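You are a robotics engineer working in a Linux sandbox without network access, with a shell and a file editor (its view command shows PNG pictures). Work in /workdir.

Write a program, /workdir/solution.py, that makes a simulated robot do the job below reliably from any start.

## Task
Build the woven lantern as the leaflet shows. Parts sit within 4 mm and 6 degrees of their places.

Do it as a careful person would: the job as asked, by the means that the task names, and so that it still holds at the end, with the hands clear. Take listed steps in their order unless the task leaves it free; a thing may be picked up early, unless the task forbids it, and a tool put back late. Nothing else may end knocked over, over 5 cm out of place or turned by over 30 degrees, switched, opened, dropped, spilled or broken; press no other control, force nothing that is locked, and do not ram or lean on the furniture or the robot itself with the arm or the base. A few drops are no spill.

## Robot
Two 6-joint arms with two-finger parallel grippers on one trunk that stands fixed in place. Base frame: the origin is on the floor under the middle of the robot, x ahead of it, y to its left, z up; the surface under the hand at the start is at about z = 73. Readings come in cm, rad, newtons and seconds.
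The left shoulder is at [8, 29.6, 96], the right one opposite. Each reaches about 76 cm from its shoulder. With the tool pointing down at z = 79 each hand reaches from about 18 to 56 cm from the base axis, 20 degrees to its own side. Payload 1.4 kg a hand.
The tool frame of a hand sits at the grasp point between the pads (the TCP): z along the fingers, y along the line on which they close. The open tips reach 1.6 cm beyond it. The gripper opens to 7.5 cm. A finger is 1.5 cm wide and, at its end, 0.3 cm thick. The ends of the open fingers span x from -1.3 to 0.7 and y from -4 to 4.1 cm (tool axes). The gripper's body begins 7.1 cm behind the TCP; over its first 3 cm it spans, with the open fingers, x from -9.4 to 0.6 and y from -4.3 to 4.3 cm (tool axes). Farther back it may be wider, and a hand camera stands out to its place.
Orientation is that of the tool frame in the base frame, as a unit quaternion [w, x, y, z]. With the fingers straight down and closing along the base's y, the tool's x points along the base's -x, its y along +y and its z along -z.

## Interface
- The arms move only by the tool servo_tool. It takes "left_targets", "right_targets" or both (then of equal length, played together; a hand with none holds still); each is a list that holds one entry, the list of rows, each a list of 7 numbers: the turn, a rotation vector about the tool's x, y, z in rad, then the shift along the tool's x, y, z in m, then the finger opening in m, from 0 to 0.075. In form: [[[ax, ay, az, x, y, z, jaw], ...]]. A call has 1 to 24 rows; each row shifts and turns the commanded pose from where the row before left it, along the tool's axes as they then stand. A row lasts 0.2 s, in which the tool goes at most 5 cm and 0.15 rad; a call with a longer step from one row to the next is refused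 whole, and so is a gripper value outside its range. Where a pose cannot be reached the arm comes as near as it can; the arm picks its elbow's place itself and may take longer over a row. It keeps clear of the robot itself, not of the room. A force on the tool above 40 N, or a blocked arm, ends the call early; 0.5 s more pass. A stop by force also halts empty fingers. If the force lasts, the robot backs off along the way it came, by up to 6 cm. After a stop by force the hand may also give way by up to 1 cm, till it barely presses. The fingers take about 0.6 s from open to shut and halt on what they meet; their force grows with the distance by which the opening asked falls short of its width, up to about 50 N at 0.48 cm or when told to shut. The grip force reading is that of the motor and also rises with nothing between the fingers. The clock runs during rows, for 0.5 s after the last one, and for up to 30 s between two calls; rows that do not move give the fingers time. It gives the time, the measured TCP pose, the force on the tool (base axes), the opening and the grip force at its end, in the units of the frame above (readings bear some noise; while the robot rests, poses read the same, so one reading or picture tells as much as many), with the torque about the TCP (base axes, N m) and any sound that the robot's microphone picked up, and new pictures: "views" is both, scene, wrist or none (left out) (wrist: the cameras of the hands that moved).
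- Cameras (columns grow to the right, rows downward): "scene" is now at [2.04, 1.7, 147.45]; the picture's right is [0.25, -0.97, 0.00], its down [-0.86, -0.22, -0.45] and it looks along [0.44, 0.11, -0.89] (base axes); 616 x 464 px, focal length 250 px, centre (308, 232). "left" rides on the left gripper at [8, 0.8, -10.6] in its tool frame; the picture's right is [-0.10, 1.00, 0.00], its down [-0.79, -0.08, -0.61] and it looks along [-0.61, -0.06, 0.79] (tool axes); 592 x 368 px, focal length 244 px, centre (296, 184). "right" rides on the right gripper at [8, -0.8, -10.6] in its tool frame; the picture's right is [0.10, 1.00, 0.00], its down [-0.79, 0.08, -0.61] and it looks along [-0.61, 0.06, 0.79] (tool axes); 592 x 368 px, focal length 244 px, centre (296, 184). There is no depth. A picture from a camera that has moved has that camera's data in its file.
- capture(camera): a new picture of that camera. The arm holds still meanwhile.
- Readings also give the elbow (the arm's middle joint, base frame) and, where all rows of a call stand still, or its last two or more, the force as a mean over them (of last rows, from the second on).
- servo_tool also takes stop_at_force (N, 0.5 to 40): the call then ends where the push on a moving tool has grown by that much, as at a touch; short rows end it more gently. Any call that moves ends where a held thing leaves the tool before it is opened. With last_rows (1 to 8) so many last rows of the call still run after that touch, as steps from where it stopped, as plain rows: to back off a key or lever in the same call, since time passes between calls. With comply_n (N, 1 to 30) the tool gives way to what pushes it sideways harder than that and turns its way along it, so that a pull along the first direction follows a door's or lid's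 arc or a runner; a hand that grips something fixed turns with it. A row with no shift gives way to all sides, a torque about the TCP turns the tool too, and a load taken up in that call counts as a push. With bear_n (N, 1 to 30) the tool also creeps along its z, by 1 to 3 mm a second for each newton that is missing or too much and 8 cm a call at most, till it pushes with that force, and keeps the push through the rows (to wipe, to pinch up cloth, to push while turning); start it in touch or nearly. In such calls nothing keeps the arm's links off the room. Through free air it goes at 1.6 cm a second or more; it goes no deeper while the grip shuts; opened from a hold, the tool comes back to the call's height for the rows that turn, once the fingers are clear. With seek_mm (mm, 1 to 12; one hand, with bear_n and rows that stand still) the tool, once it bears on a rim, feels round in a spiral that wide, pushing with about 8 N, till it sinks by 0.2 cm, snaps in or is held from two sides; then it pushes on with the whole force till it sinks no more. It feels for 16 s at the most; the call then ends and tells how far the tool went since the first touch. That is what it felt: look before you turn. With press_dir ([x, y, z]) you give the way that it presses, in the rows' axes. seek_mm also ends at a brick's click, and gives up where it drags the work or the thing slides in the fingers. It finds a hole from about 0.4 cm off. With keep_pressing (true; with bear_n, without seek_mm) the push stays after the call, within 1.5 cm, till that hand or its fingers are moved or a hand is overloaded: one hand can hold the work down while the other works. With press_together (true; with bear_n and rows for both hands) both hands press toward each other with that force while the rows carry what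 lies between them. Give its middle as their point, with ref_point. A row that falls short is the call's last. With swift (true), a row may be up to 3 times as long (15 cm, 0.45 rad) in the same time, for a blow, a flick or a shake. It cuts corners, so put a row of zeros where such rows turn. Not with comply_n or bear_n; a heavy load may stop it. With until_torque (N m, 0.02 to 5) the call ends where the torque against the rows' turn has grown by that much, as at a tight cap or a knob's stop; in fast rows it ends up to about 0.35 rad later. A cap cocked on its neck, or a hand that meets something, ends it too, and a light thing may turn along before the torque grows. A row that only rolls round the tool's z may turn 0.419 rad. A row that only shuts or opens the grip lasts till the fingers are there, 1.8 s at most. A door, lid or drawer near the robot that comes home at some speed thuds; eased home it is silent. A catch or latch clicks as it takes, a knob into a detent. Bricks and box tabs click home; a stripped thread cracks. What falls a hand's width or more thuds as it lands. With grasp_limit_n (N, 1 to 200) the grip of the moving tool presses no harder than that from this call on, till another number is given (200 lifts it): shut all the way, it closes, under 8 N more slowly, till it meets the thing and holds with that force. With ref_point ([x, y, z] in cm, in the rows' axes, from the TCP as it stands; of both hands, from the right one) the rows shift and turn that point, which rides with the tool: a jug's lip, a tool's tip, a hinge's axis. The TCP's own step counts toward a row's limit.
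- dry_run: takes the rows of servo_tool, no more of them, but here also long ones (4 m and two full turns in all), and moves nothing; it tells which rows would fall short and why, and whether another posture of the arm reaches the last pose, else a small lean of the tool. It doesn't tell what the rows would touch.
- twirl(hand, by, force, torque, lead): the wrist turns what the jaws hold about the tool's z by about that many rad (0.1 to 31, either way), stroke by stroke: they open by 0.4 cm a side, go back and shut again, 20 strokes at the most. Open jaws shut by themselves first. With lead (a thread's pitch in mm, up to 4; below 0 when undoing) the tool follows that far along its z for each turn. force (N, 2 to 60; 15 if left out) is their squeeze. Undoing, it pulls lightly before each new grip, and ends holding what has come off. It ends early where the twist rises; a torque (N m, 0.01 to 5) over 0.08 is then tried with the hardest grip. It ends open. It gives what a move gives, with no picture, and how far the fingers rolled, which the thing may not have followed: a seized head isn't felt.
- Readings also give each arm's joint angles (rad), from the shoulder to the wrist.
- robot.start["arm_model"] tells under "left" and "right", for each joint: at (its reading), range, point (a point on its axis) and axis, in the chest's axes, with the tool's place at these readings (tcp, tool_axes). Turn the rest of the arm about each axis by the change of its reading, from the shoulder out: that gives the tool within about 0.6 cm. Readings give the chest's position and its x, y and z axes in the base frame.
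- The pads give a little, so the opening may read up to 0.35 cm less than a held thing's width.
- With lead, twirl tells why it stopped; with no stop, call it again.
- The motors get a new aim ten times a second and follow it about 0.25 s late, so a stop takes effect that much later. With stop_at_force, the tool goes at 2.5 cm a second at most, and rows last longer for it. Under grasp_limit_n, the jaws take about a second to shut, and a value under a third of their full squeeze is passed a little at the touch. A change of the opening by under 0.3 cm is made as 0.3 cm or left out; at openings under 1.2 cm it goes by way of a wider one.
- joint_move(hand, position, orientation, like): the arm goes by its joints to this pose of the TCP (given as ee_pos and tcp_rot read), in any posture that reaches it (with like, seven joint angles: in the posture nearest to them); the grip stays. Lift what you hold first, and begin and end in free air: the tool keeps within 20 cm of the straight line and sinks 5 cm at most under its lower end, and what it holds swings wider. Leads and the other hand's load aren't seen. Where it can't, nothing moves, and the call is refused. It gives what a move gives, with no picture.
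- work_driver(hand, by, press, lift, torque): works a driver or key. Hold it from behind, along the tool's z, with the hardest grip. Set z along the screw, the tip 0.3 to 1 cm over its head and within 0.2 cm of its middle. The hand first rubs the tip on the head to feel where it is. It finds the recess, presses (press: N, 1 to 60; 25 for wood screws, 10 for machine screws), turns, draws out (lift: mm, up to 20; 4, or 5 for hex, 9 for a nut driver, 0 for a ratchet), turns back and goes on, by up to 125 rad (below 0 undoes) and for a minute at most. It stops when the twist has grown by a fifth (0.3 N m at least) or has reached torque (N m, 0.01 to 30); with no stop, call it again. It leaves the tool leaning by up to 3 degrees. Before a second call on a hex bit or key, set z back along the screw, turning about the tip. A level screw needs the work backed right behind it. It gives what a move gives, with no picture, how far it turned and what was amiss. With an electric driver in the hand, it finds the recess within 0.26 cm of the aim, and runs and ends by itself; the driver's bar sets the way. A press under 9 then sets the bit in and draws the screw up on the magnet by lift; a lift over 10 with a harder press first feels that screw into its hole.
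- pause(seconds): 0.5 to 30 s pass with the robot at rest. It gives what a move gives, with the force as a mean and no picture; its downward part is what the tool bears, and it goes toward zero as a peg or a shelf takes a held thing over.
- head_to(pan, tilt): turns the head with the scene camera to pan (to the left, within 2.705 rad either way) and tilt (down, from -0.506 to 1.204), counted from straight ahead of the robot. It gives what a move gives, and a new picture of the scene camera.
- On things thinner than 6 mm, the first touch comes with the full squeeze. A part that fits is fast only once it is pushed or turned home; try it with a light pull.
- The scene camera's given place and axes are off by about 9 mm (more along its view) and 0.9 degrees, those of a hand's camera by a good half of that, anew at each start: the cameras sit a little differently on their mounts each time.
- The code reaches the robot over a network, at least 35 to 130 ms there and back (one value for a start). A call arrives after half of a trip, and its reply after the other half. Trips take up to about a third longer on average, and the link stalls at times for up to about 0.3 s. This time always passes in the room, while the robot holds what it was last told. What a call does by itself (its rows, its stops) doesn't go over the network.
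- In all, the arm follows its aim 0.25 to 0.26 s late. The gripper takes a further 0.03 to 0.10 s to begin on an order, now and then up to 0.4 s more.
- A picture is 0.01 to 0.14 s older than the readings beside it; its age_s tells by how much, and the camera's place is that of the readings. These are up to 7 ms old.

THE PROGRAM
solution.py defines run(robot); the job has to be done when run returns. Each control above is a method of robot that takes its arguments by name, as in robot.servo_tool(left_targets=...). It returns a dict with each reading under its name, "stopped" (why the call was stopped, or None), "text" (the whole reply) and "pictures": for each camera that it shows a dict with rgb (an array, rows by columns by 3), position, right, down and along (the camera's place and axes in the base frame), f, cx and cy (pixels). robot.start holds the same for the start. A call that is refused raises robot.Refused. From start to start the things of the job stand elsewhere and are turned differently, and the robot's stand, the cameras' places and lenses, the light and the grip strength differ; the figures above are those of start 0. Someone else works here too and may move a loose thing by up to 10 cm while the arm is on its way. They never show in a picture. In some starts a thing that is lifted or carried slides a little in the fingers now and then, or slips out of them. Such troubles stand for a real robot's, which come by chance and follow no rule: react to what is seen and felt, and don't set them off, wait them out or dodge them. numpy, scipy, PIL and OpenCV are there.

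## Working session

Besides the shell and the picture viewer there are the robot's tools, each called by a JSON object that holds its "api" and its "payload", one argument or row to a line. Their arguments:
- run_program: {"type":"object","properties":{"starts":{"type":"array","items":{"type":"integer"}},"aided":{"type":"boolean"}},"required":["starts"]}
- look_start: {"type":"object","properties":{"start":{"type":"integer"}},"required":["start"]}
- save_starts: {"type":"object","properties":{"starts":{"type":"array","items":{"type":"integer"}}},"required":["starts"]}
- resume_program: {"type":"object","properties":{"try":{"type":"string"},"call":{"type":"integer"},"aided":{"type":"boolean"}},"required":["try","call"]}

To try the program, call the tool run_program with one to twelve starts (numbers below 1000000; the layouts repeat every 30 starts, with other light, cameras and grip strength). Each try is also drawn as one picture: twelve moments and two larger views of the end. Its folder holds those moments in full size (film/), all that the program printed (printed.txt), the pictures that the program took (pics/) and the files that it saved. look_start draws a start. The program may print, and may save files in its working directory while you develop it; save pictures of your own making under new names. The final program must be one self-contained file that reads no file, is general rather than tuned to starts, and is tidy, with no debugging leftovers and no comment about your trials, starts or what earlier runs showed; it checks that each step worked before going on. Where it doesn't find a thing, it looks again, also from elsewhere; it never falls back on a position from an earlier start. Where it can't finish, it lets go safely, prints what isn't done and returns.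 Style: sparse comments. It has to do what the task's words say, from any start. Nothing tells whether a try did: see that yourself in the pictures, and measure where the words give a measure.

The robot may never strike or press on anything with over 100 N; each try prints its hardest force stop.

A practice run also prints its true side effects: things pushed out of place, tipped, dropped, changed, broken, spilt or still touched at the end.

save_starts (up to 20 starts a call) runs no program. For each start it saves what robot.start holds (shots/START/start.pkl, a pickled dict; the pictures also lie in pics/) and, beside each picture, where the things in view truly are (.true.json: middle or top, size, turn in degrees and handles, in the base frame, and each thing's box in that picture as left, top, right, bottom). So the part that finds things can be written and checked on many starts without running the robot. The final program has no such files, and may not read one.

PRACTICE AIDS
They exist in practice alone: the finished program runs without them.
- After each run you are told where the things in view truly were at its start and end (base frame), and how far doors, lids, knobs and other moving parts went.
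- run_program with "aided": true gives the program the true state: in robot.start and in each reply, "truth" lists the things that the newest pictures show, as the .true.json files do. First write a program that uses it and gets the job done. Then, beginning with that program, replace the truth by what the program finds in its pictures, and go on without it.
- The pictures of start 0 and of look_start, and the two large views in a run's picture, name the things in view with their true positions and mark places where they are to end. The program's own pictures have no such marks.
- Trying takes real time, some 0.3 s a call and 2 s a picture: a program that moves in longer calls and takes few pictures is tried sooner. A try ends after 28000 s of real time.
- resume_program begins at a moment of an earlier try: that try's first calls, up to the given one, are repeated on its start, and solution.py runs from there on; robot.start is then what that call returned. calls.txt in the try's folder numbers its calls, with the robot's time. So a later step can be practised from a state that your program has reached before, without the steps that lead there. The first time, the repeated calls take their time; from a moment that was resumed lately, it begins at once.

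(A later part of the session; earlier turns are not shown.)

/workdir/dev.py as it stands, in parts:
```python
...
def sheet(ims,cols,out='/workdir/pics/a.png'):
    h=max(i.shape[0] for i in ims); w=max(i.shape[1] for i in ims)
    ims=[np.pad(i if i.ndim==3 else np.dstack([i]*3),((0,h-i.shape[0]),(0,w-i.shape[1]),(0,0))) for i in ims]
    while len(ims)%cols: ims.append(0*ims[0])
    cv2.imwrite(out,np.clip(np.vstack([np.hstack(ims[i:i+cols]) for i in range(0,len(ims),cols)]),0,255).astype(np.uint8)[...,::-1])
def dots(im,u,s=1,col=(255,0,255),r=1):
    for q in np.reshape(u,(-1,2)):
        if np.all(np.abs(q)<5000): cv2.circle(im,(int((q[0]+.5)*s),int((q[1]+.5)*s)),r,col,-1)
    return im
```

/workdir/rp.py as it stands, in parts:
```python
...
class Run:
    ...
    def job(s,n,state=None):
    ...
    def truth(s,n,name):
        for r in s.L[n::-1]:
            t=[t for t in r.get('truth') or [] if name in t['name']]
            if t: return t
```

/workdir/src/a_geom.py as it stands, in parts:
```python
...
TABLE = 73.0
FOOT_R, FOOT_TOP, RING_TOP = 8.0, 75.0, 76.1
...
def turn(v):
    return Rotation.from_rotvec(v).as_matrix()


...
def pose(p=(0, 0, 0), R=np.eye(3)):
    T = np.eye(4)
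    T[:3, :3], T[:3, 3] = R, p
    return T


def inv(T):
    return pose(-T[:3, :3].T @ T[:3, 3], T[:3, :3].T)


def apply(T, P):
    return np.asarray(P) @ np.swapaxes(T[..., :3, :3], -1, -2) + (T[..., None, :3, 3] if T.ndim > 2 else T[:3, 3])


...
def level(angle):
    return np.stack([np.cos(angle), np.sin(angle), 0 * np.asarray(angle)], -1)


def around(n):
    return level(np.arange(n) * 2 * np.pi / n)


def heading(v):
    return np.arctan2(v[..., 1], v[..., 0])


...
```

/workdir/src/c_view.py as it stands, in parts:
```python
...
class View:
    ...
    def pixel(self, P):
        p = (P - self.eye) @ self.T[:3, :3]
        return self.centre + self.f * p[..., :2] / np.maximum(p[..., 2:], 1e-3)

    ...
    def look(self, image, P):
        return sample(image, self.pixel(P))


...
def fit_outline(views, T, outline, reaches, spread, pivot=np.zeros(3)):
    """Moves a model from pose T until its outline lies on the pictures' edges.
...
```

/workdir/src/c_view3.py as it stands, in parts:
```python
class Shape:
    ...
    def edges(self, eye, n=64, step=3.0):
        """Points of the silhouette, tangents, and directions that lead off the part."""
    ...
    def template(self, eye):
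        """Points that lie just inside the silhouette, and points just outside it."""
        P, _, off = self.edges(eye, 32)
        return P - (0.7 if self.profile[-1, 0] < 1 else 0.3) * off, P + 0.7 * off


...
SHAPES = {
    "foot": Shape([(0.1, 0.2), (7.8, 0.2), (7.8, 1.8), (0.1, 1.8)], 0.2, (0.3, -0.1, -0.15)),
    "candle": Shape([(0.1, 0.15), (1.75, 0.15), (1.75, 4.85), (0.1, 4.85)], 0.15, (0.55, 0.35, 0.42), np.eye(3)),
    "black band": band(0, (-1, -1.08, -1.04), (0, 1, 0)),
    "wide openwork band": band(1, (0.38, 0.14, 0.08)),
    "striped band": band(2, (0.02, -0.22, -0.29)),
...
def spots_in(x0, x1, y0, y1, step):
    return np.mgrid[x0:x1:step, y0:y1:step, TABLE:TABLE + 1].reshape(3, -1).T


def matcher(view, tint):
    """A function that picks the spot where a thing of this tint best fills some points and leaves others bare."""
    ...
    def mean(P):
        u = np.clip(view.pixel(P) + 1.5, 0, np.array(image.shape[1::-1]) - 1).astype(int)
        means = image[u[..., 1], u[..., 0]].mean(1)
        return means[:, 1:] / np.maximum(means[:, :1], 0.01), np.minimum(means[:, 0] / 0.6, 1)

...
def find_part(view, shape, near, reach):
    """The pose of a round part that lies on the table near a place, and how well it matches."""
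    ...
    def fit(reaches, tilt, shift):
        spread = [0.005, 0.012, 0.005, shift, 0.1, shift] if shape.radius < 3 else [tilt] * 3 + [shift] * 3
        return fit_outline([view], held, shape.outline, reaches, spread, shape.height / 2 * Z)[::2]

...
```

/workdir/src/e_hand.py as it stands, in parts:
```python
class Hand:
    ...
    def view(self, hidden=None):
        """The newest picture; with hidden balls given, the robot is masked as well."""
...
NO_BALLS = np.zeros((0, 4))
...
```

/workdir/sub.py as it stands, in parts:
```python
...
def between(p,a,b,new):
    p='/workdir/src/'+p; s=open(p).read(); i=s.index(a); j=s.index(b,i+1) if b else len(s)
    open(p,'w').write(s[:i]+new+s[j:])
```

```bash
cd /workdir && cat rp.py dev.py src/z_slip.py src/y_base.py src/x_log.py build.py lg.sh; cat t42.py
```

```text
from dev import *
class Stub:
    class Refused(Exception): pass
class Run:
    def __init__(s,name):
        s.L=load('/workdir/runs/%s/log.pkl'%name); s.S=load('/workdir/runs/%s/states.pkl'%name); s.name=name
        s.lines=open('/workdir/runs/%s/out.txt'%name).read().split('\n')
    def calls(s,word): return [int(l.split()[0]) for l in s.lines if len(l.split())>1 and l.split()[0].isdigit() and l.split(None,1)[1].startswith(word)]
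    def job(s,n,state=None):
        r=Stub(); r.start=s.L[0]; J=Job(r); J.note=lambda *a: print('   ',*a)
        k=max(k for k in s.S if k<=n) if state is None else state
        d=pickle.loads(s.S[k])
        for h in J.hands:
            e=d.pop(h.side); h.arm.__dict__.update(e.pop('arm')); h.__dict__.update(e); h.take(s.L[n])
        J.__dict__.update(d)
        if isinstance(J.holes,set): J.holes={h:0 for h in J.holes}
        if k: J.furnish()
        return J
    def truth(s,n,name):
        for r in s.L[n::-1]:
            t=[t for t in r.get('truth') or [] if name in t['name']]
            if t: return t
import pickle,time,glob,sys,os
for _f in sorted(glob.glob('/workdir/src/[a-w]_*.py')): exec(compile(open(_f).read(),_f,'exec'))
np.set_printoptions(suppress=True,precision=2,linewidth=170)
def load(p): return pickle.load(open(p,'rb'))
def q2R(q): return Rotation.from_quat([q[1],q[2],q[3],q[0]]).as_matrix()
def sheet(ims,cols,out='/workdir/pics/a.png'):
    h=max(i.shape[0] for i in ims); w=max(i.shape[1] for i in ims)
    ims=[np.pad(i if i.ndim==3 else np.dstack([i]*3),((0,h-i.shape[0]),(0,w-i.shape[1]),(0,0))) for i in ims]
    while len(ims)%cols: ims.append(0*ims[0])
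    cv2.imwrite(out,np.clip(np.vstack([np.hstack(ims[i:i+cols]) for i in range(0,len(ims),cols)]),0,255).astype(np.uint8)[...,::-1])
def dots(im,u,s=1,col=(255,0,255),r=1):
    for q in np.reshape(u,(-1,2)):
        if np.all(np.abs(q)<5000): cv2.circle(im,(int((q[0]+.5)*s),int((q[1]+.5)*s)),r,col,-1)
    return im
# dev: lets go of chosen things on purpose. (name, nth hold, nth play, share of the way)
SLIPS=[[('rib',2,2,0.5),('rib',5,3,0),('black band',1,2,0.4),('striped band',1,3,0)],
       [('candle',1,2,0),('rib',1,2,0),('rib',4,2,0.7),('wide openwork band',1,2,0.8),('crown',1,2,0.3)]]
_play,_hold=Hand.play,Hand.hold; CNT={'play':0}
def hold(s,name,held):
    if name and name!=getattr(s,'holds',None) and not(name=='rib' and s.other.holds): CNT[name]=CNT.get(name,0)+1; CNT['play']=0
    _hold(s,name,held)
def play(s,aims,*a,**k):
    if s.holds and len(aims):
        CNT['play']+=1
        for name,n,p,u in SLIPS[int(s.robot.start['left_ee_pos'][0]*100)%2 if WHICH is None else WHICH(s.robot)]:
            if (name,n,p)==(s.holds,CNT[s.holds],CNT['play']):
                if u: _play(s,[s.aim+u*(aims[0]-s.aim)])
                j=s.jaw; w=0.6 if name=='crown' else s.gap+0.8
                s.robot.servo_tool(**{s.side+'_targets':[[[0]*6+[w/100]]*4+[[0]*6+[j/100]]*3]}); log(s.robot.n(),'SLIP',name,s.T[:3,3])
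                _play(s,[],rest=1)
    _play(s,aims,*a,**k)
Hand.play,Hand.hold=play,hold
WHICH=lambda robot: int(robot.start['left_ee_pos'][0]>29)
import os
final_run=run
def note(s,*a): log(s.robot.n(),*a)
Job.note=note
_attempt=Job.attempt
def attempt(s,step,*args):
    n=s.robot.n()
    if s.skip and step.__name__ in('get_bearings',) or step.__name__=='add_candle' and 'candle' in s.placed or s.skip and step.__name__=='add_ring' and args[0] in s.placed: return
    d={k:v for k,v in s.__dict__.items() if k not in('robot','solids','left','right','hands','skip')}
    for h in s.hands: d[h.side]={k:v for k,v in h.__dict__.items() if k not in('robot','solids','other','reply','as_read')}; d[h.side]['arm']=h.arm.__dict__
    STATES[n]=pickle.dumps(d); log(n,'STEP',step.__name__,*[a for a in args if isinstance(a,str)])
    return _attempt(s,step,*args)
Job.attempt=attempt; Job.skip=False; STATES={}
_init=Job.__init__
def init(s,robot):
    if RESUME:
        old=pickle.load(open('/workdir/runs/%s/log.pkl'%RESUME[0],'rb'))[:RESUME[1]+1]; now=robot.start; robot.start=old[0]; robot.L=old
        _init(s,robot); STATES.update({k:v for k,v in pickle.load(open('/workdir/runs/%s/states.pkl'%RESUME[0],'rb')).items() if k<=RESUME[1]})
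        d=pickle.loads(STATES[RESUME[1]])
        for h in s.hands:
            e=d.pop(h.side); h.arm.__dict__.update(e.pop('arm')); h.__dict__.update(e); h.take(now)
        s.__dict__.update(d); s.skip=True; s.furnish()
    else: _init(s,robot)
Job.__init__=init
def run(robot):
    robot=Spy(robot)
    try: final_run(robot)
    except Exception: log(traceback.format_exc()); print('EXC')
    robot.save(); pickle.dump(STATES,open('states.pkl','wb'))
import pickle, traceback
np.set_printoptions(suppress=True,precision=2,linewidth=170)
OUT=[]
def log(*a):
    if not OUT: OUT.append(open('out.txt','w'))
    print(*a,file=OUT[0]); OUT[0].flush()
class Spy:
    def __init__(s,robot): s.r=robot; s.start=robot.start; s.Refused=robot.Refused; s.L=[robot.start]
    def __getattr__(s,n):
        def call(**k):
            r=getattr(s.r,n)(**k); s.L.append(r)
            extra=[l for l in r['text'].split('\n') if l and not l.startswith(('left_','right_','chest','head','time','left joints','right joints','Picture','pictures','taken'))]
            if extra or r.get('stopped'): log('  #',len(s.L)-1,n,r.get('stopped'),[e[:200] for e in extra])
            return r
        return call
    def n(s): return len(s.L)-1
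    def truth(s,name):
        for r in s.L[::-1]:
            t=[t for t in r.get('truth') or [] if name in t['name']]
            if t: return t
    def save(s): pickle.dump(s.L,open('log.pkl','wb'))
# build.py final | dev [TRY CALL] [extra.py]
import glob,sys,re
src=''.join(open(f).read() for f in sorted(glob.glob('/workdir/src/[a-w]_*.py')))
a=sys.argv[1:]
if a[0]=='final': src=re.sub(r'(?m)^ *self\.note\(.*\n','',src)
else:
    ex=[x for x in a[1:] if x.endswith('.py')]; a=[x for x in a if x not in ex]
    src+='RESUME=%r\n'%((a[1],int(a[2])) if len(a)>1 else None,)+''.join(open('/workdir/src/'+f).read() for f in ['x_log.py','y_base.py']+ex)
open('/workdir/solution.py','w').write(src.rstrip()+'\n')
grep -vE "^[0-9]+ (sight|   in|   top|   at|   stack|rack|STEP|offer|locate|zero|held|anchor|off|pick|count|over|ring|stray\?$2)" runs/$1/out.txt | cut -c1-${3:-150}
from rp import *
import os
for name in sorted(os.listdir('runs')):
    if not os.path.exists('runs/%s/states.pkl'%name) or name<'024' or name[:3]=='030': continue
    R=Run(name); o=[]
    for l in R.lines:
        w=l.split()
        if w[1:2] in(['locate'],['pick']) and w[3]=='candle':
            n=int(w[0]); J=R.job(n); v=getattr(J,w[2]).view(NO_BALLS)
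            if not getattr(J,w[2]).calibrated: continue
            t=R.truth(n,'candle')[0]; T,s=find_part(v,SHAPES['candle'],pose([*t['centre'][:2],73]),4)
            y=v.cane/(v.rgb[...,1]+8); o.append('%.2f:%s'%(s,np.nanmax(v.look(y,apply(T,5.6*Z+np.vstack([0*Z,0.2*around(6)])))).round(2)))
            if len(o)==1: o.append('(%.2f)'%np.nanmean(v.look(y,apply(J.foot,4.5*around(12)))))
    print(name,*o)
```

```bash
cd /workdir && head -60 runs/031_start73/out.txt | cut -c1-170; echo ......; awk '$1>=370 && $1<=420' runs/031_start66/out.txt | cut -c1-200 | head -40
```

```text
0 STEP get_bearings
4 sight left 0 [ 0.05  0.04  0.74 -2.15  2.28  0.17] 1.0
5 sight left 0 [-0.04 -0.01  0.78  0.46  0.06  0.02] 0.9285714285714286
6 sight left 0 [-0.    0.02  0.79 -0.15  0.03 -0.49] 0.9375
7 sight left 0 [ 0.   -0.    0.79 -0.09 -0.02 -0.09] 1.0
8 sight left 1 [-0.02 -0.01 -0.   -1.36  1.92  0.51] 0.6893939393939394
9 sight left 1 [-0.01 -0.01  0.   -0.24 -0.07  0.4 ] 0.6583333333333333
9 zero [-0.19 -0.18  0.03 -3.04 -1.12 -4.35] [-0.8   0.22  0.22] 1.2972783205309157
9 bearings [46.89 19.31 75.  ] [48.12 -7.92 76.45] [-1.11  1.71  0.  ] ['crown', 'narrow openwork band', 'wide openwork band', 'candle', 'striped band', 'black band', 're
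9 STEP add_candle
10 locate left candle [0.31 0.13 0.17] 0.9000920050955834
11 pick left candle [ 0.59  1.66 -0.22] 0.15 -37.726990561445525 20.0
11 TROUBLE add_candle the candle is not under the hand
16 survey {'crown': array([27.2, -5.2]), 'narrow openwork band': array([55.2, 58.4]), 'candle': array([36. ,  9.2]), 'wide openwork band': array([51.6, 37.2]), 'striped b
17 foot [ 0.    0.01  0.    0.1   0.08 -0.17] 0.9776785714285714
18 count [] []
19 locate left candle [ 0.2  -0.06  0.05] 0.9170489736965725
20 pick left candle [0.14 0.19 0.05] 0.95 -34.65449517982537 19.999999999999996
23 held candle 3.67 [ 0.    0.   -0.    0.07  0.02  0.04] 0.85
24 SLIP candle [35.87  9.77 81.29]
25 TROUBLE add_candle the candle is not in the fingers
30 survey {'crown': array([27.6, -5.6]), 'narrow openwork band': array([55.2, 58.4]), 'wide openwork band': array([51.6, 37.2]), 'striped band': array([ 30.8, -30.4]), 'b
31 foot [ 0.    0.    0.    0.01  0.01 -0.15] 0.9732142857142857
32 count [] []
33 locate left candle [-0.36  1.16 -0.03] 0.7145717150709603
34 pick left candle [ 0.14  0.17 -0.05] 0.74 -32.522291376196975 19.999999999999996
37 held candle 3.55 [ 0.    0.   -0.   -0.79 -0.17  1.23] 0.57
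38 held candle 3.55 [-0.   -0.01  0.   -0.11 -0.24  0.16] 0.57
38 ring [ 0.    0.01 -0.   -0.17 -0.09 -0.11] 0.98
40    in 1.06 1.1 [-0.06 -0.05  0.  ] -0.2
41    in 0.71 0.68 [-0.09  0.04  0.  ] 0.3
42    in 0.46 0.45 [0.03 0.01 0.  ] -0.4
43    in 0.21 0.21 [ 0.05 -0.08  0.  ] -0.1
44    in -0.04 -0.06 [-0.05 -0.05  0.  ] 0.1
45    in -0.29 -0.34 [-0.02  0.03  0.  ] 0.2
46    in -0.54 -0.6 [-0.03 -0.01  0.  ] 0.2
47    in -0.79 -0.8 [0.05 0.01 0.  ] -0.3
48    in -1.04 -1.07 [-0.08  0.04  0.  ] -0.3
49    in -1.29 -1.25 [-0.07  0.04  0.  ] 4.0
52 candle [ 0.06 -0.2   0.13] 0.27
53 candle [0.21 0.03 0.16] 0.26
54 candle [-0.19 -0.2   0.01] 0.28
54 TROUBLE add_candle the candle does not stand in the ring
59 survey {'crown': array([27.6, -5.6]), 'narrow openwork band': array([55.2, 58.4]), 'wide openwork band': array([51.6, 37.2]), 'striped band': array([ 30.8, -30.4]), 'b
60 foot [ 0.    0.   -0.   -0.02  0.01 -0.19] 0.9866071428571429
61 count [] []
64 survey {'crown': array([27.2, -5.6]), 'narrow openwork band': array([55.2, 58.4]), 'wide openwork band': array([51.6, 37.2]), 'striped band': array([ 30.8, -30.4]), 'b
65 survey {}
66 survey {}
67 survey {}
68 survey {}
69 survey {}
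70 survey {}
71 survey {'candle': array([64.8, 39.2])}
71 TROUBLE add_candle the candle is out of reach
76 survey {'crown': array([27.6, -5.2]), 'narrow openwork band': array([55.2, 58.4]), 'wide openwork band': array([51.6, 37.2]), 'striped band': array([ 30.8, -30.4]), 'b
77 foot [ 0.    0.01  0.   -0.09 -0.02 -0.23] 0.9776785714285714
78 count [] []
78 TROUBLE add_candle the candle is out of reach
84 survey {'crown': array([27.6, -5.6]), 'wide openwork band': array([51.6, 37.2]), 'narrow openwork band': array([55.2, 58.4]), 'striped band': array([ 30.8, -30.4]), 'b
......
374 held black band 0.44 [-0.02 -0.01  0.01  0.04 -0.04 -0.11] 0.86
376 SLIP black band [41.68 39.37 87.02]
377 TROUBLE add_ring the black band is not in the fingers
382 survey {'crown': array([23.6, -9.2]), 'wide openwork band': array([46.8, 31.6]), 'narrow openwork band': array([51.2, 51.2]), 'red band': array([25.2, 30. ]), 'striped band': array([ 35.2, -33.6])
383 foot [ 0.    0.    0.    0.06 -0.02 -0.13] 0.5580357142857143
384 count [0, 1, 2, 3, 4, 5, 6, 7] [-0.17  0.06  0.08 -0.01  0.15 -0.05  0.08  0.01]
386 anchor [-0.17 -0.03] 0.64
386    stack black band [-0.15  1.21] 0.29
388 survey {'wide openwork band': array([46.8, 31.6]), 'crown': array([23.6, -9.2]), 'narrow openwork band': array([51.2, 51.2]), 'red band': array([25.2, 30. ]), 'striped band': array([ 35.2, -33.6])
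389 survey {}
390 survey {}
391 survey {}
392 survey {}
393 survey {}
394 survey {}
395 survey {}
396 survey {}
397 survey {}
398 survey {}
399 survey {}
400 survey {}
401 survey {}
402 survey {}
404 survey {}
405 survey {}
406 survey {}
408 survey {}
409 survey {}
410 survey {}
410 TROUBLE add_ring the black band is nowhere to be seen
415 survey {'wide openwork band': array([46.8, 31.6]), 'crown': array([23.2, -9.2]), 'narrow openwork band': array([51.2, 51.2]), 'red band': array([25.2, 30. ]), 'striped band': array([ 35.6, -33.6])
416 foot [ 0.    0.    0.    0.14  0.01 -0.17] 0.5491071428571429
417 count [0, 1, 2, 3, 4, 5, 6, 7] [-0.19  0.07  0.06  0.02  0.21 -0.02  0.06  0.04]
419 anchor [-0.09 -0.03] 0.69
419    stack black band [-0.29  1.15] 0.28
```

```bash
cd /workdir && cat src/c_view4.py src/b_arm.py
```

```text
def in_the_open(P, eye, solids, beyond):
    """Which lines of sight to these points, and on for some way beyond them, pass all the solids."""
    rays = P + line(-22, beyond, 0.4)[:, None, None] * unit(P - eye)
    return np.min([solid(rays).min(0) for solid in solids], 0) > 0.05


def anchor(views, foot, screens):
    """The foot's place by its rim, and the fit's quality; each view is then turned to show it just there."""
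    rims = {}
    for view in views:
        image, least, P, along, out = next(foot_rim(view, apply(inv(foot), view.eye), 0))
        seen = in_the_open(apply(foot, P + 0.3 * out), view.eye, screens, 0)
        rims[view] = [(image, least, P[seen], along[seen], out[seen])]
    outline = lambda view, *_: rims[view]
    foot, qualities = fit_outline(views, foot, outline, (8, 6, 4), [1e-4] * 3 + [1, 1, 1e-3])[0], []
    for view in views:
        T, _, quality = fit_outline([view], foot, outline, (5, 3, 2), [0.01] * 3 + [0.01] * 3, apply(inv(foot), view.eye))
        view.T = foot @ inv(T) @ view.T
        qualities.append(quality)
    return foot, min(qualities)


def find_stacked_part(views, shape, seat, others):
    """How far a part lies off its seat in the lantern, and the fit's quality."""
    sides = {}
    for view in views:
        P, along, off = shape.edges(view.eye - seat[:3, 3], 128, 0.4)
        seen = in_the_open(seat[:3, 3] + P + 0.4 * off, view.eye, others, 22)
        sides[view] = [(view.rgb @ shape.mix, 10, P[seen], along[seen], off[seen])]
    T, _, quality = fit_outline(views, seat, lambda view, *_: sides[view], (8, 6, 4, 3), [1e-4] * 3 + [0.5, 0.5, 0.01])
    return offset(seat, T)[3:], quality


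def find_rib_tops(view, foot, expected):
    """In a picture from right above: the tops of the ribs that stand in the foot, by their holes."""
    image, outs = np.log(view.rgb[..., 1] + 30), around(8) @ foot[:3, :3].T
    spots = spots_in(-4, 4, -4, 4, 0.04) * [1, 1, 0]
    spots = spots[np.abs(np.linalg.norm(spots, axis=1) - 2.8) < 1]
    middle = np.r_[foot[:2, 3], RIB_TOP]
    image = np.maximum(image, np.nanpercentile(view.look(image, middle + spots), 30))
    inside, outside = (np.sort(view.look(image, middle + spots[:, None] + r * around(24))) for r in (0.3, 0.5))
    score, tops = np.nan_to_num(inside[:, :12].mean(1) - outside[:, :16].mean(1)), np.zeros((0, 3))
    least = max(0.17, 0.4 * score.max())
    while score.max() > least:
        tops = np.vstack([tops, spots[score.argmax()]])
        score[np.linalg.norm(spots - tops[-1], axis=1) < 0.7] = 0
    match = outs @ unit(tops).T + 0.1 * np.isin(range(8), list(expected))[:, None]
    return {int(hole): middle + tops[k] for hole, k in zip(*linear_sum_assignment(match, maximize=True))}


JOINTS = [0, 1, 3, 4, 5, 6]
LEVER = np.array([45, 45, 35, 25, 25, 12.0])
FINGER_Z = np.array([-5.8, -4.5, -3, -2, -1.2, -0.5, 0.5, 1.2, 1.6])
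FINGER_THICK = np.array([2.3, 1.97, 1.35, 0.92, 0.62, 0.51, 0.33, 0.2, 0.2])
FINGER_BACK = np.array([-9.4, -6.9, -4.9, -3.8, -3.1, -2.6, -1.6, -0.9, -0.7])
FINGER_FRONT = 0.66


def hand_balls(gap):
    """Balls (x, y, z, radius) in the tool frame that fill the gripper."""
    balls = []
    for z in (1.35, 0.8, 0.2, -0.5, -1.3, -2.2, -3.2, -4.2, -5.2):
        thick = np.interp(z, FINGER_Z, FINGER_THICK)
        r = max(thick / 2, 0.17)
        for x in line(FINGER_FRONT - r, np.interp(z, FINGER_Z, FINGER_BACK) + r, max(0.7, 2 * r)):
            balls += [(x, s * (gap / 2 + r), z, r) for s in (-1, 1)]
    wide = max(4.3, gap / 2 + 2.3) - 1
    balls += [(x, y, z, 1) for x in line(-8.4, -0.4, 2.1) for y in line(-wide, wide, 2.3) for z in (-6.8, -8.6)]
    balls += [(-4.4, 0, z, 3.1) for z in (-12, -15, -18)]
    balls += [(x, 0, z, 1.2) for x, z in ((0, -13), (2.5, -13), (5, -12.6))]
    return np.array(balls + [(7.9, y, -12.3, 1.9) for y in (-0.6, 0.6)])


class Arm:
    """Kinematics of one arm. Its angles q are true ones: the readings plus the calibrated errors."""

    def __init__(self, start, side):
        model, chest = start["arm_model"][side], np.array(start["chest position"])
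        self.at, self.range = np.array(model["at"])[JOINTS], np.array(model["range"])[JOINTS]
        self.point, self.axis = np.array(model["point"])[JOINTS] + chest, unit(np.array(model["axis"])[JOINTS])
        self.tool0 = pose(model["tcp"] + chest, turn(turn_of(np.array(model["tool_axes"]).T)))
        self.cross = np.cross(np.eye(3), self.axis[:, None])
        self.zero, self.sag, self.shift = np.zeros(6), np.zeros(6), np.zeros(3)

    def links(self, q):
        a = (np.asarray(q) - self.at)[..., None, None]
        L = np.zeros(a.shape[:-2] + (4, 4))
        R = np.eye(3) + np.sin(a) * self.cross + (1 - np.cos(a)) * (self.cross @ self.cross)
        L[..., :3, :3], L[..., :3, 3], L[..., 3, 3] = R, self.point - np.einsum("...ij,...j", R, self.point), 1
        L[..., 0, :3, 3] += self.shift
        for i in range(1, 6):
            L[..., i, :, :] = L[..., i - 1, :, :] @ L[..., i, :, :]
        return L

    def fk(self, q):
        return self.links(q)[..., 5, :, :] @ self.tool0

    def skeleton(self, q):
        L = self.links(q)
        R = L[..., :3, :3]
        points = np.einsum("...ij,...j", R, self.point) + L[..., :3, 3]
        return L[..., 5, :, :] @ self.tool0, points, np.einsum("...ij,...j", R, self.axis)

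    def weight(self, q):
        """Gravity's torque on each joint in N m."""
        T, P, A = self.skeleton(q)
        masses = (P[2], 1.2, 2), (P[3], 1.0, 3), (P[4], 0.5, 4), (apply(T, [-4.4, 0, -11]), 0.9, 6)
        return sum(0.098 * m * np.sum(np.cross(Z, c - P) * A, 1) * (np.arange(6) < n) for c, m, n in masses)

    def true_angles(self, read):
        return read + self.zero + self.sag * self.weight(read)

    def read_angles(self, q):
        return q - self.zero - self.sag * self.weight(q - self.zero)

    def bearing(self, p):
        return heading(np.asarray(p)[:2] - self.point[0, :2])

    def ik(self, goal, q=None, spare=0.06):
        """Angles that give the pose and keep `spare` from the joints' ends, or None."""
        if q is None:
            q = np.array([self.axis[0, 2] * self.bearing(goal[:3, 3]), 0.4, 1.5, 0.9, np.pi / 2, 0])
        low, high = (self.range + self.zero[:, None] + [spare, -spare]).T
        low[2] += 3 * spare
        for _ in range(40):
            T, P, A = self.skeleton(q)
            e = offset(T, goal) * [20, 20, 20, 1, 1, 1]
            if np.abs(e).max() < 0.005:
                return q
            J = np.r_[20 * A.T, np.cross(A, T[:3, 3] - P).T]
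            dq = np.linalg.solve(J.T @ J + 0.3 * np.eye(6), J.T @ e)
            q, before = np.clip(q + dq * min(1, 0.5 / np.abs(dq).max()), low, high), q
            if np.abs(q - before).max() < 1e-5:
                break
        return None

    def balls(self, q, tool_balls):
        """Centres and radii of balls that fill the forearm, the wrist and what rides on the tool."""
        T, P, A = self.skeleton(q)
        elbow, wrist, bend = P[..., 2, :], P[..., 3, :], P[..., 4, :]
        out = A[..., 4, :]
        limb = [(elbow + u * (wrist - elbow), 4.8 - 1.3 * u) for u in np.linspace(0, 1, 6)]
        limb += [(bend, 3.6), (bend + 3 * out, 3.6), ((bend + wrist) / 2, 3.6), (bend - 4 * out, 3.2)]
        centres = np.stack([c for c, _ in limb], -2)
        return np.concatenate([centres, apply(T, tool_balls[:, :3])], -2), np.r_[[r for _, r in limb], tool_balls[:, 3]]
```

```bash
cd /workdir && cat > e5.py <<'EOF'
from sub import *
between('c_view3.py','def find_part(view','def find_held_part','''def find_part(view, shape, near, reach):
    """The pose of a round part that lies close to a pose and leans like it, and how well it matches."""
    best, R, spot = matcher(view, shape.tint), near[:3, :3], near[:3, 3]
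    for width in (reach, 1):
        spots = spot + spots_in(-width, width, -width, width, max(0.2, width / 25)) * [1, 1, 0]
        score, spot = best(spots, *(P @ R.T for P in shape.template((view.eye - spot) @ R)))
    T = fit_outline([view], pose(spot, R), shape.outline, (8, 5, 3), [1e-3] * 3 + [1, 1, 0.01])[0]
    T, _, quality = fit_outline([view], T, shape.outline, (3, 2), [0.005] * 3 + [0.3, 0.3, 0.1])
    if shape is SHAPES["candle"]:
        flame = view.look(view.cane / (view.rgb[..., 1] + 8), apply(T, 5.6 * Z + 0.2 * around(6)))
        quality -= np.clip(0.4 - 2 * np.nan_to_num(flame).max(), 0, 0.6)
    return pose(T[:3, 3], R), (score + quality) / 2


def find_fallen_part(views, shape, near):
    """The same for a part that may have toppled, or lie on something else."""
    guesses, fits = [], []
    for lean in (0, np.pi / 2) if shape is SHAPES["candle"] else (0, 0.15, 0.35):
        for axis, floor in itertools.product(around(12 if lean else 1), (TABLE, FOOT_TOP + 0.5)):
            guess = pose([*near[:2, 3], floor + shape.radius * np.sin(lean)], turn(lean * axis))
            guesses += [find_part(view, shape, guess, 11) for view in views[-2:]]
    for T, _ in sorted(guesses, key=lambda guess: -guess[1])[:10]:
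        T = fit_outline(views, T, shape.outline, (12, 8, 5, 3, 2), [0.15] * 3 + [1.5] * 3, shape.height / 2 * Z)[0]
        lean = np.arccos(T[2, 2]) if T[2, 2] < 0.998 else 0
        T = pose(T[:3, 3], turn(lean * level(heading(T[:3, 2]) + np.pi / 2)))
        fits.append((T, np.mean(sorted(find_part(view, shape, T, 0.2)[1] for view in views)[-2:])))
    return max(fits, key=lambda fit: fit[1])


''')
EOF
cat sub.py; python3 e5.py; cat > t43.py <<'EOF'
from rp import *
def views(R,ns,side='left'): return [getattr(R.job(n),side).view(NO_BALLS) for n in ns]
def show(vs,T,shape):
    ims=[]
    for v in vs:
        im=np.nan_to_num(v.rgb).astype(np.uint8).copy(); P=shape.edges(apply(inv(T),v.eye))[0]; ims.append(dots(im,v.pixel(apply(T,P))))
    return ims
ims=[]
for run,ns,name,near in (('031_start73',(33,34),'candle',(35.9,9.8)),('031_start73',(52,53,54),'candle',(47,19))):
    R=Run(run); vs=views(R,ns); t0=time.time(); T,s=find_fallen_part(vs,SHAPES[name],pose([*near,73]))
    print(apply(T,3.3*Z),T[:3,2],s,time.time()-t0,{k:v for k,v in R.truth(ns[-1],name)[0].items() if k!='box'},[round(find_part(v,SHAPES[name],pose([*near,73]),4)[1],2) for v in vs]); ims+=show(vs,T,SHAPES[name])
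R=Run('031_start66'); t=R.truth(410,'black band'); print(t)
for n in range(389,411):
    if 'left' in R.L[n]['pictures']:
        v=R.job(n).left.view(NO_BALLS); print(n,v.pixel(np.array(t[0]['centre'])).round(),np.linalg.norm(v.eye-t[0]['centre']).round())
sheet(ims,3)
EOF
python3 t43.py
```

```text
def sub(p,*pairs):
    p='/workdir/src/'+p; s=open(p).read()
    for a,b in pairs:
        assert s.count(a)==1,(p,s.count(a),a[:70]); s=s.replace(a,b)
    open(p,'w').write(s)
def between(p,a,b,new):
    p='/workdir/src/'+p; s=open(p).read(); i=s.index(a); j=s.index(b,i+1) if b else len(s)
    open(p,'w').write(s[:i]+new+s[j:])
[32.45 13.48 74.98] [-0.69  0.72 -0.  ] 0.9220887681826888 20.442400693893433 {'name': 'battery candle', 'centre': [32.3, 13.2, 74.9], 'size': [3.8, 3.8, 6.6], 'yaw': 44.0, 'tilt': 90, 'foot_top_z': [72.3, 77.5]} [np.float64(0.41), np.float64(0.43)]
[45.39 19.78 77.72] [-0.92  0.32  0.24] 0.7110607417974066 23.023228883743286 {'name': 'battery candle', 'centre': [45.2, 19.6, 77.9], 'size': [3.8, 3.8, 6.6], 'yaw': 45.0, 'tilt': 75, 'foot_top_z': [74.6, 81.2]} [np.float64(0.1), np.float64(0.21), np.float64(0.4)]
NoneTraceback (most recent call last):
  File "/workdir/t43.py", line 15, in <module>
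    v=R.job(n).left.view(NO_BALLS); print(n,v.pixel(np.array(t[0]['centre'])).round(),np.linalg.norm(v.eye-t[0]['centre']).round())
                                                             ~^^^
TypeError: 'NoneType' object is not subscriptable
```

```bash
cd /workdir && cat > t44.py <<'EOF'
from rp import *
R=Run('031_start66')
print([ (t['name'],t['centre'],t.get('tilt')) for t in R.L[382]['truth'] if 'rib' not in t['name']])
EOF
python3 t44.py
```

```text
[('drilled lantern foot', [41.8, 13.3, 74.5], 0), ('battery candle', [41.8, 13.4, 78.5], 0), ('black lantern band', [41.2, 45.3, 76.0], 13), ('wide openwork band', [46.0, 30.7, 74.5], 0), ('striped lantern band', [36.0, -32.2, 74.5], 0), ('narrow openwork band', [49.9, 49.7, 74.5], 0), ('red lantern band', [24.8, 28.6, 74.5], 0), ('black lantern crown', [24.0, -9.2, 74.3], 0)]
```

```bash
cd /workdir && cat > t44.py <<'EOF'
from rp import *
exec(open('t43.py').read().split('ims=[]\nfor')[0].split('\n',1)[1])
R=Run('031_start66'); c=np.array([41.2,45.3,76]); good=[]
for n in range(389,411):
    if 'left' in R.L[n]['pictures']:
        v=R.job(n).left.view(NO_BALLS); u=v.pixel(c); 
        if 60<u[0]<530 and 50<u[1]<300: good.append(n); print(n,u.round(),np.linalg.norm(v.eye-c).round())
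vs=views(R,good[:3]); name='black band'; near=(41.7,39.4)
t0=time.time(); T,s=find_fallen_part(vs,SHAPES[name],pose([*near,73]))
print(apply(T,1.45*Z),T[:3,2],s,time.time()-t0,[round(find_part(v,SHAPES[name],pose([*c[:2],73]),4)[1],2) for v in vs]); sheet(show(vs,T,SHAPES[name]),3)
EOF
python3 t44.py
```

```text
392 [483.  55.] 36.0
395 [495. 154.] 43.0
400 [314. 112.] 32.0
401 [245. 211.] 40.0
409 [79. 85.] 39.0
[41.87 45.83 75.01] [-0.19 -0.14  0.97] 0.8775497146318775 16.687223196029663 [np.float64(0.35), np.float64(0.37), np.float64(0.25)]
```

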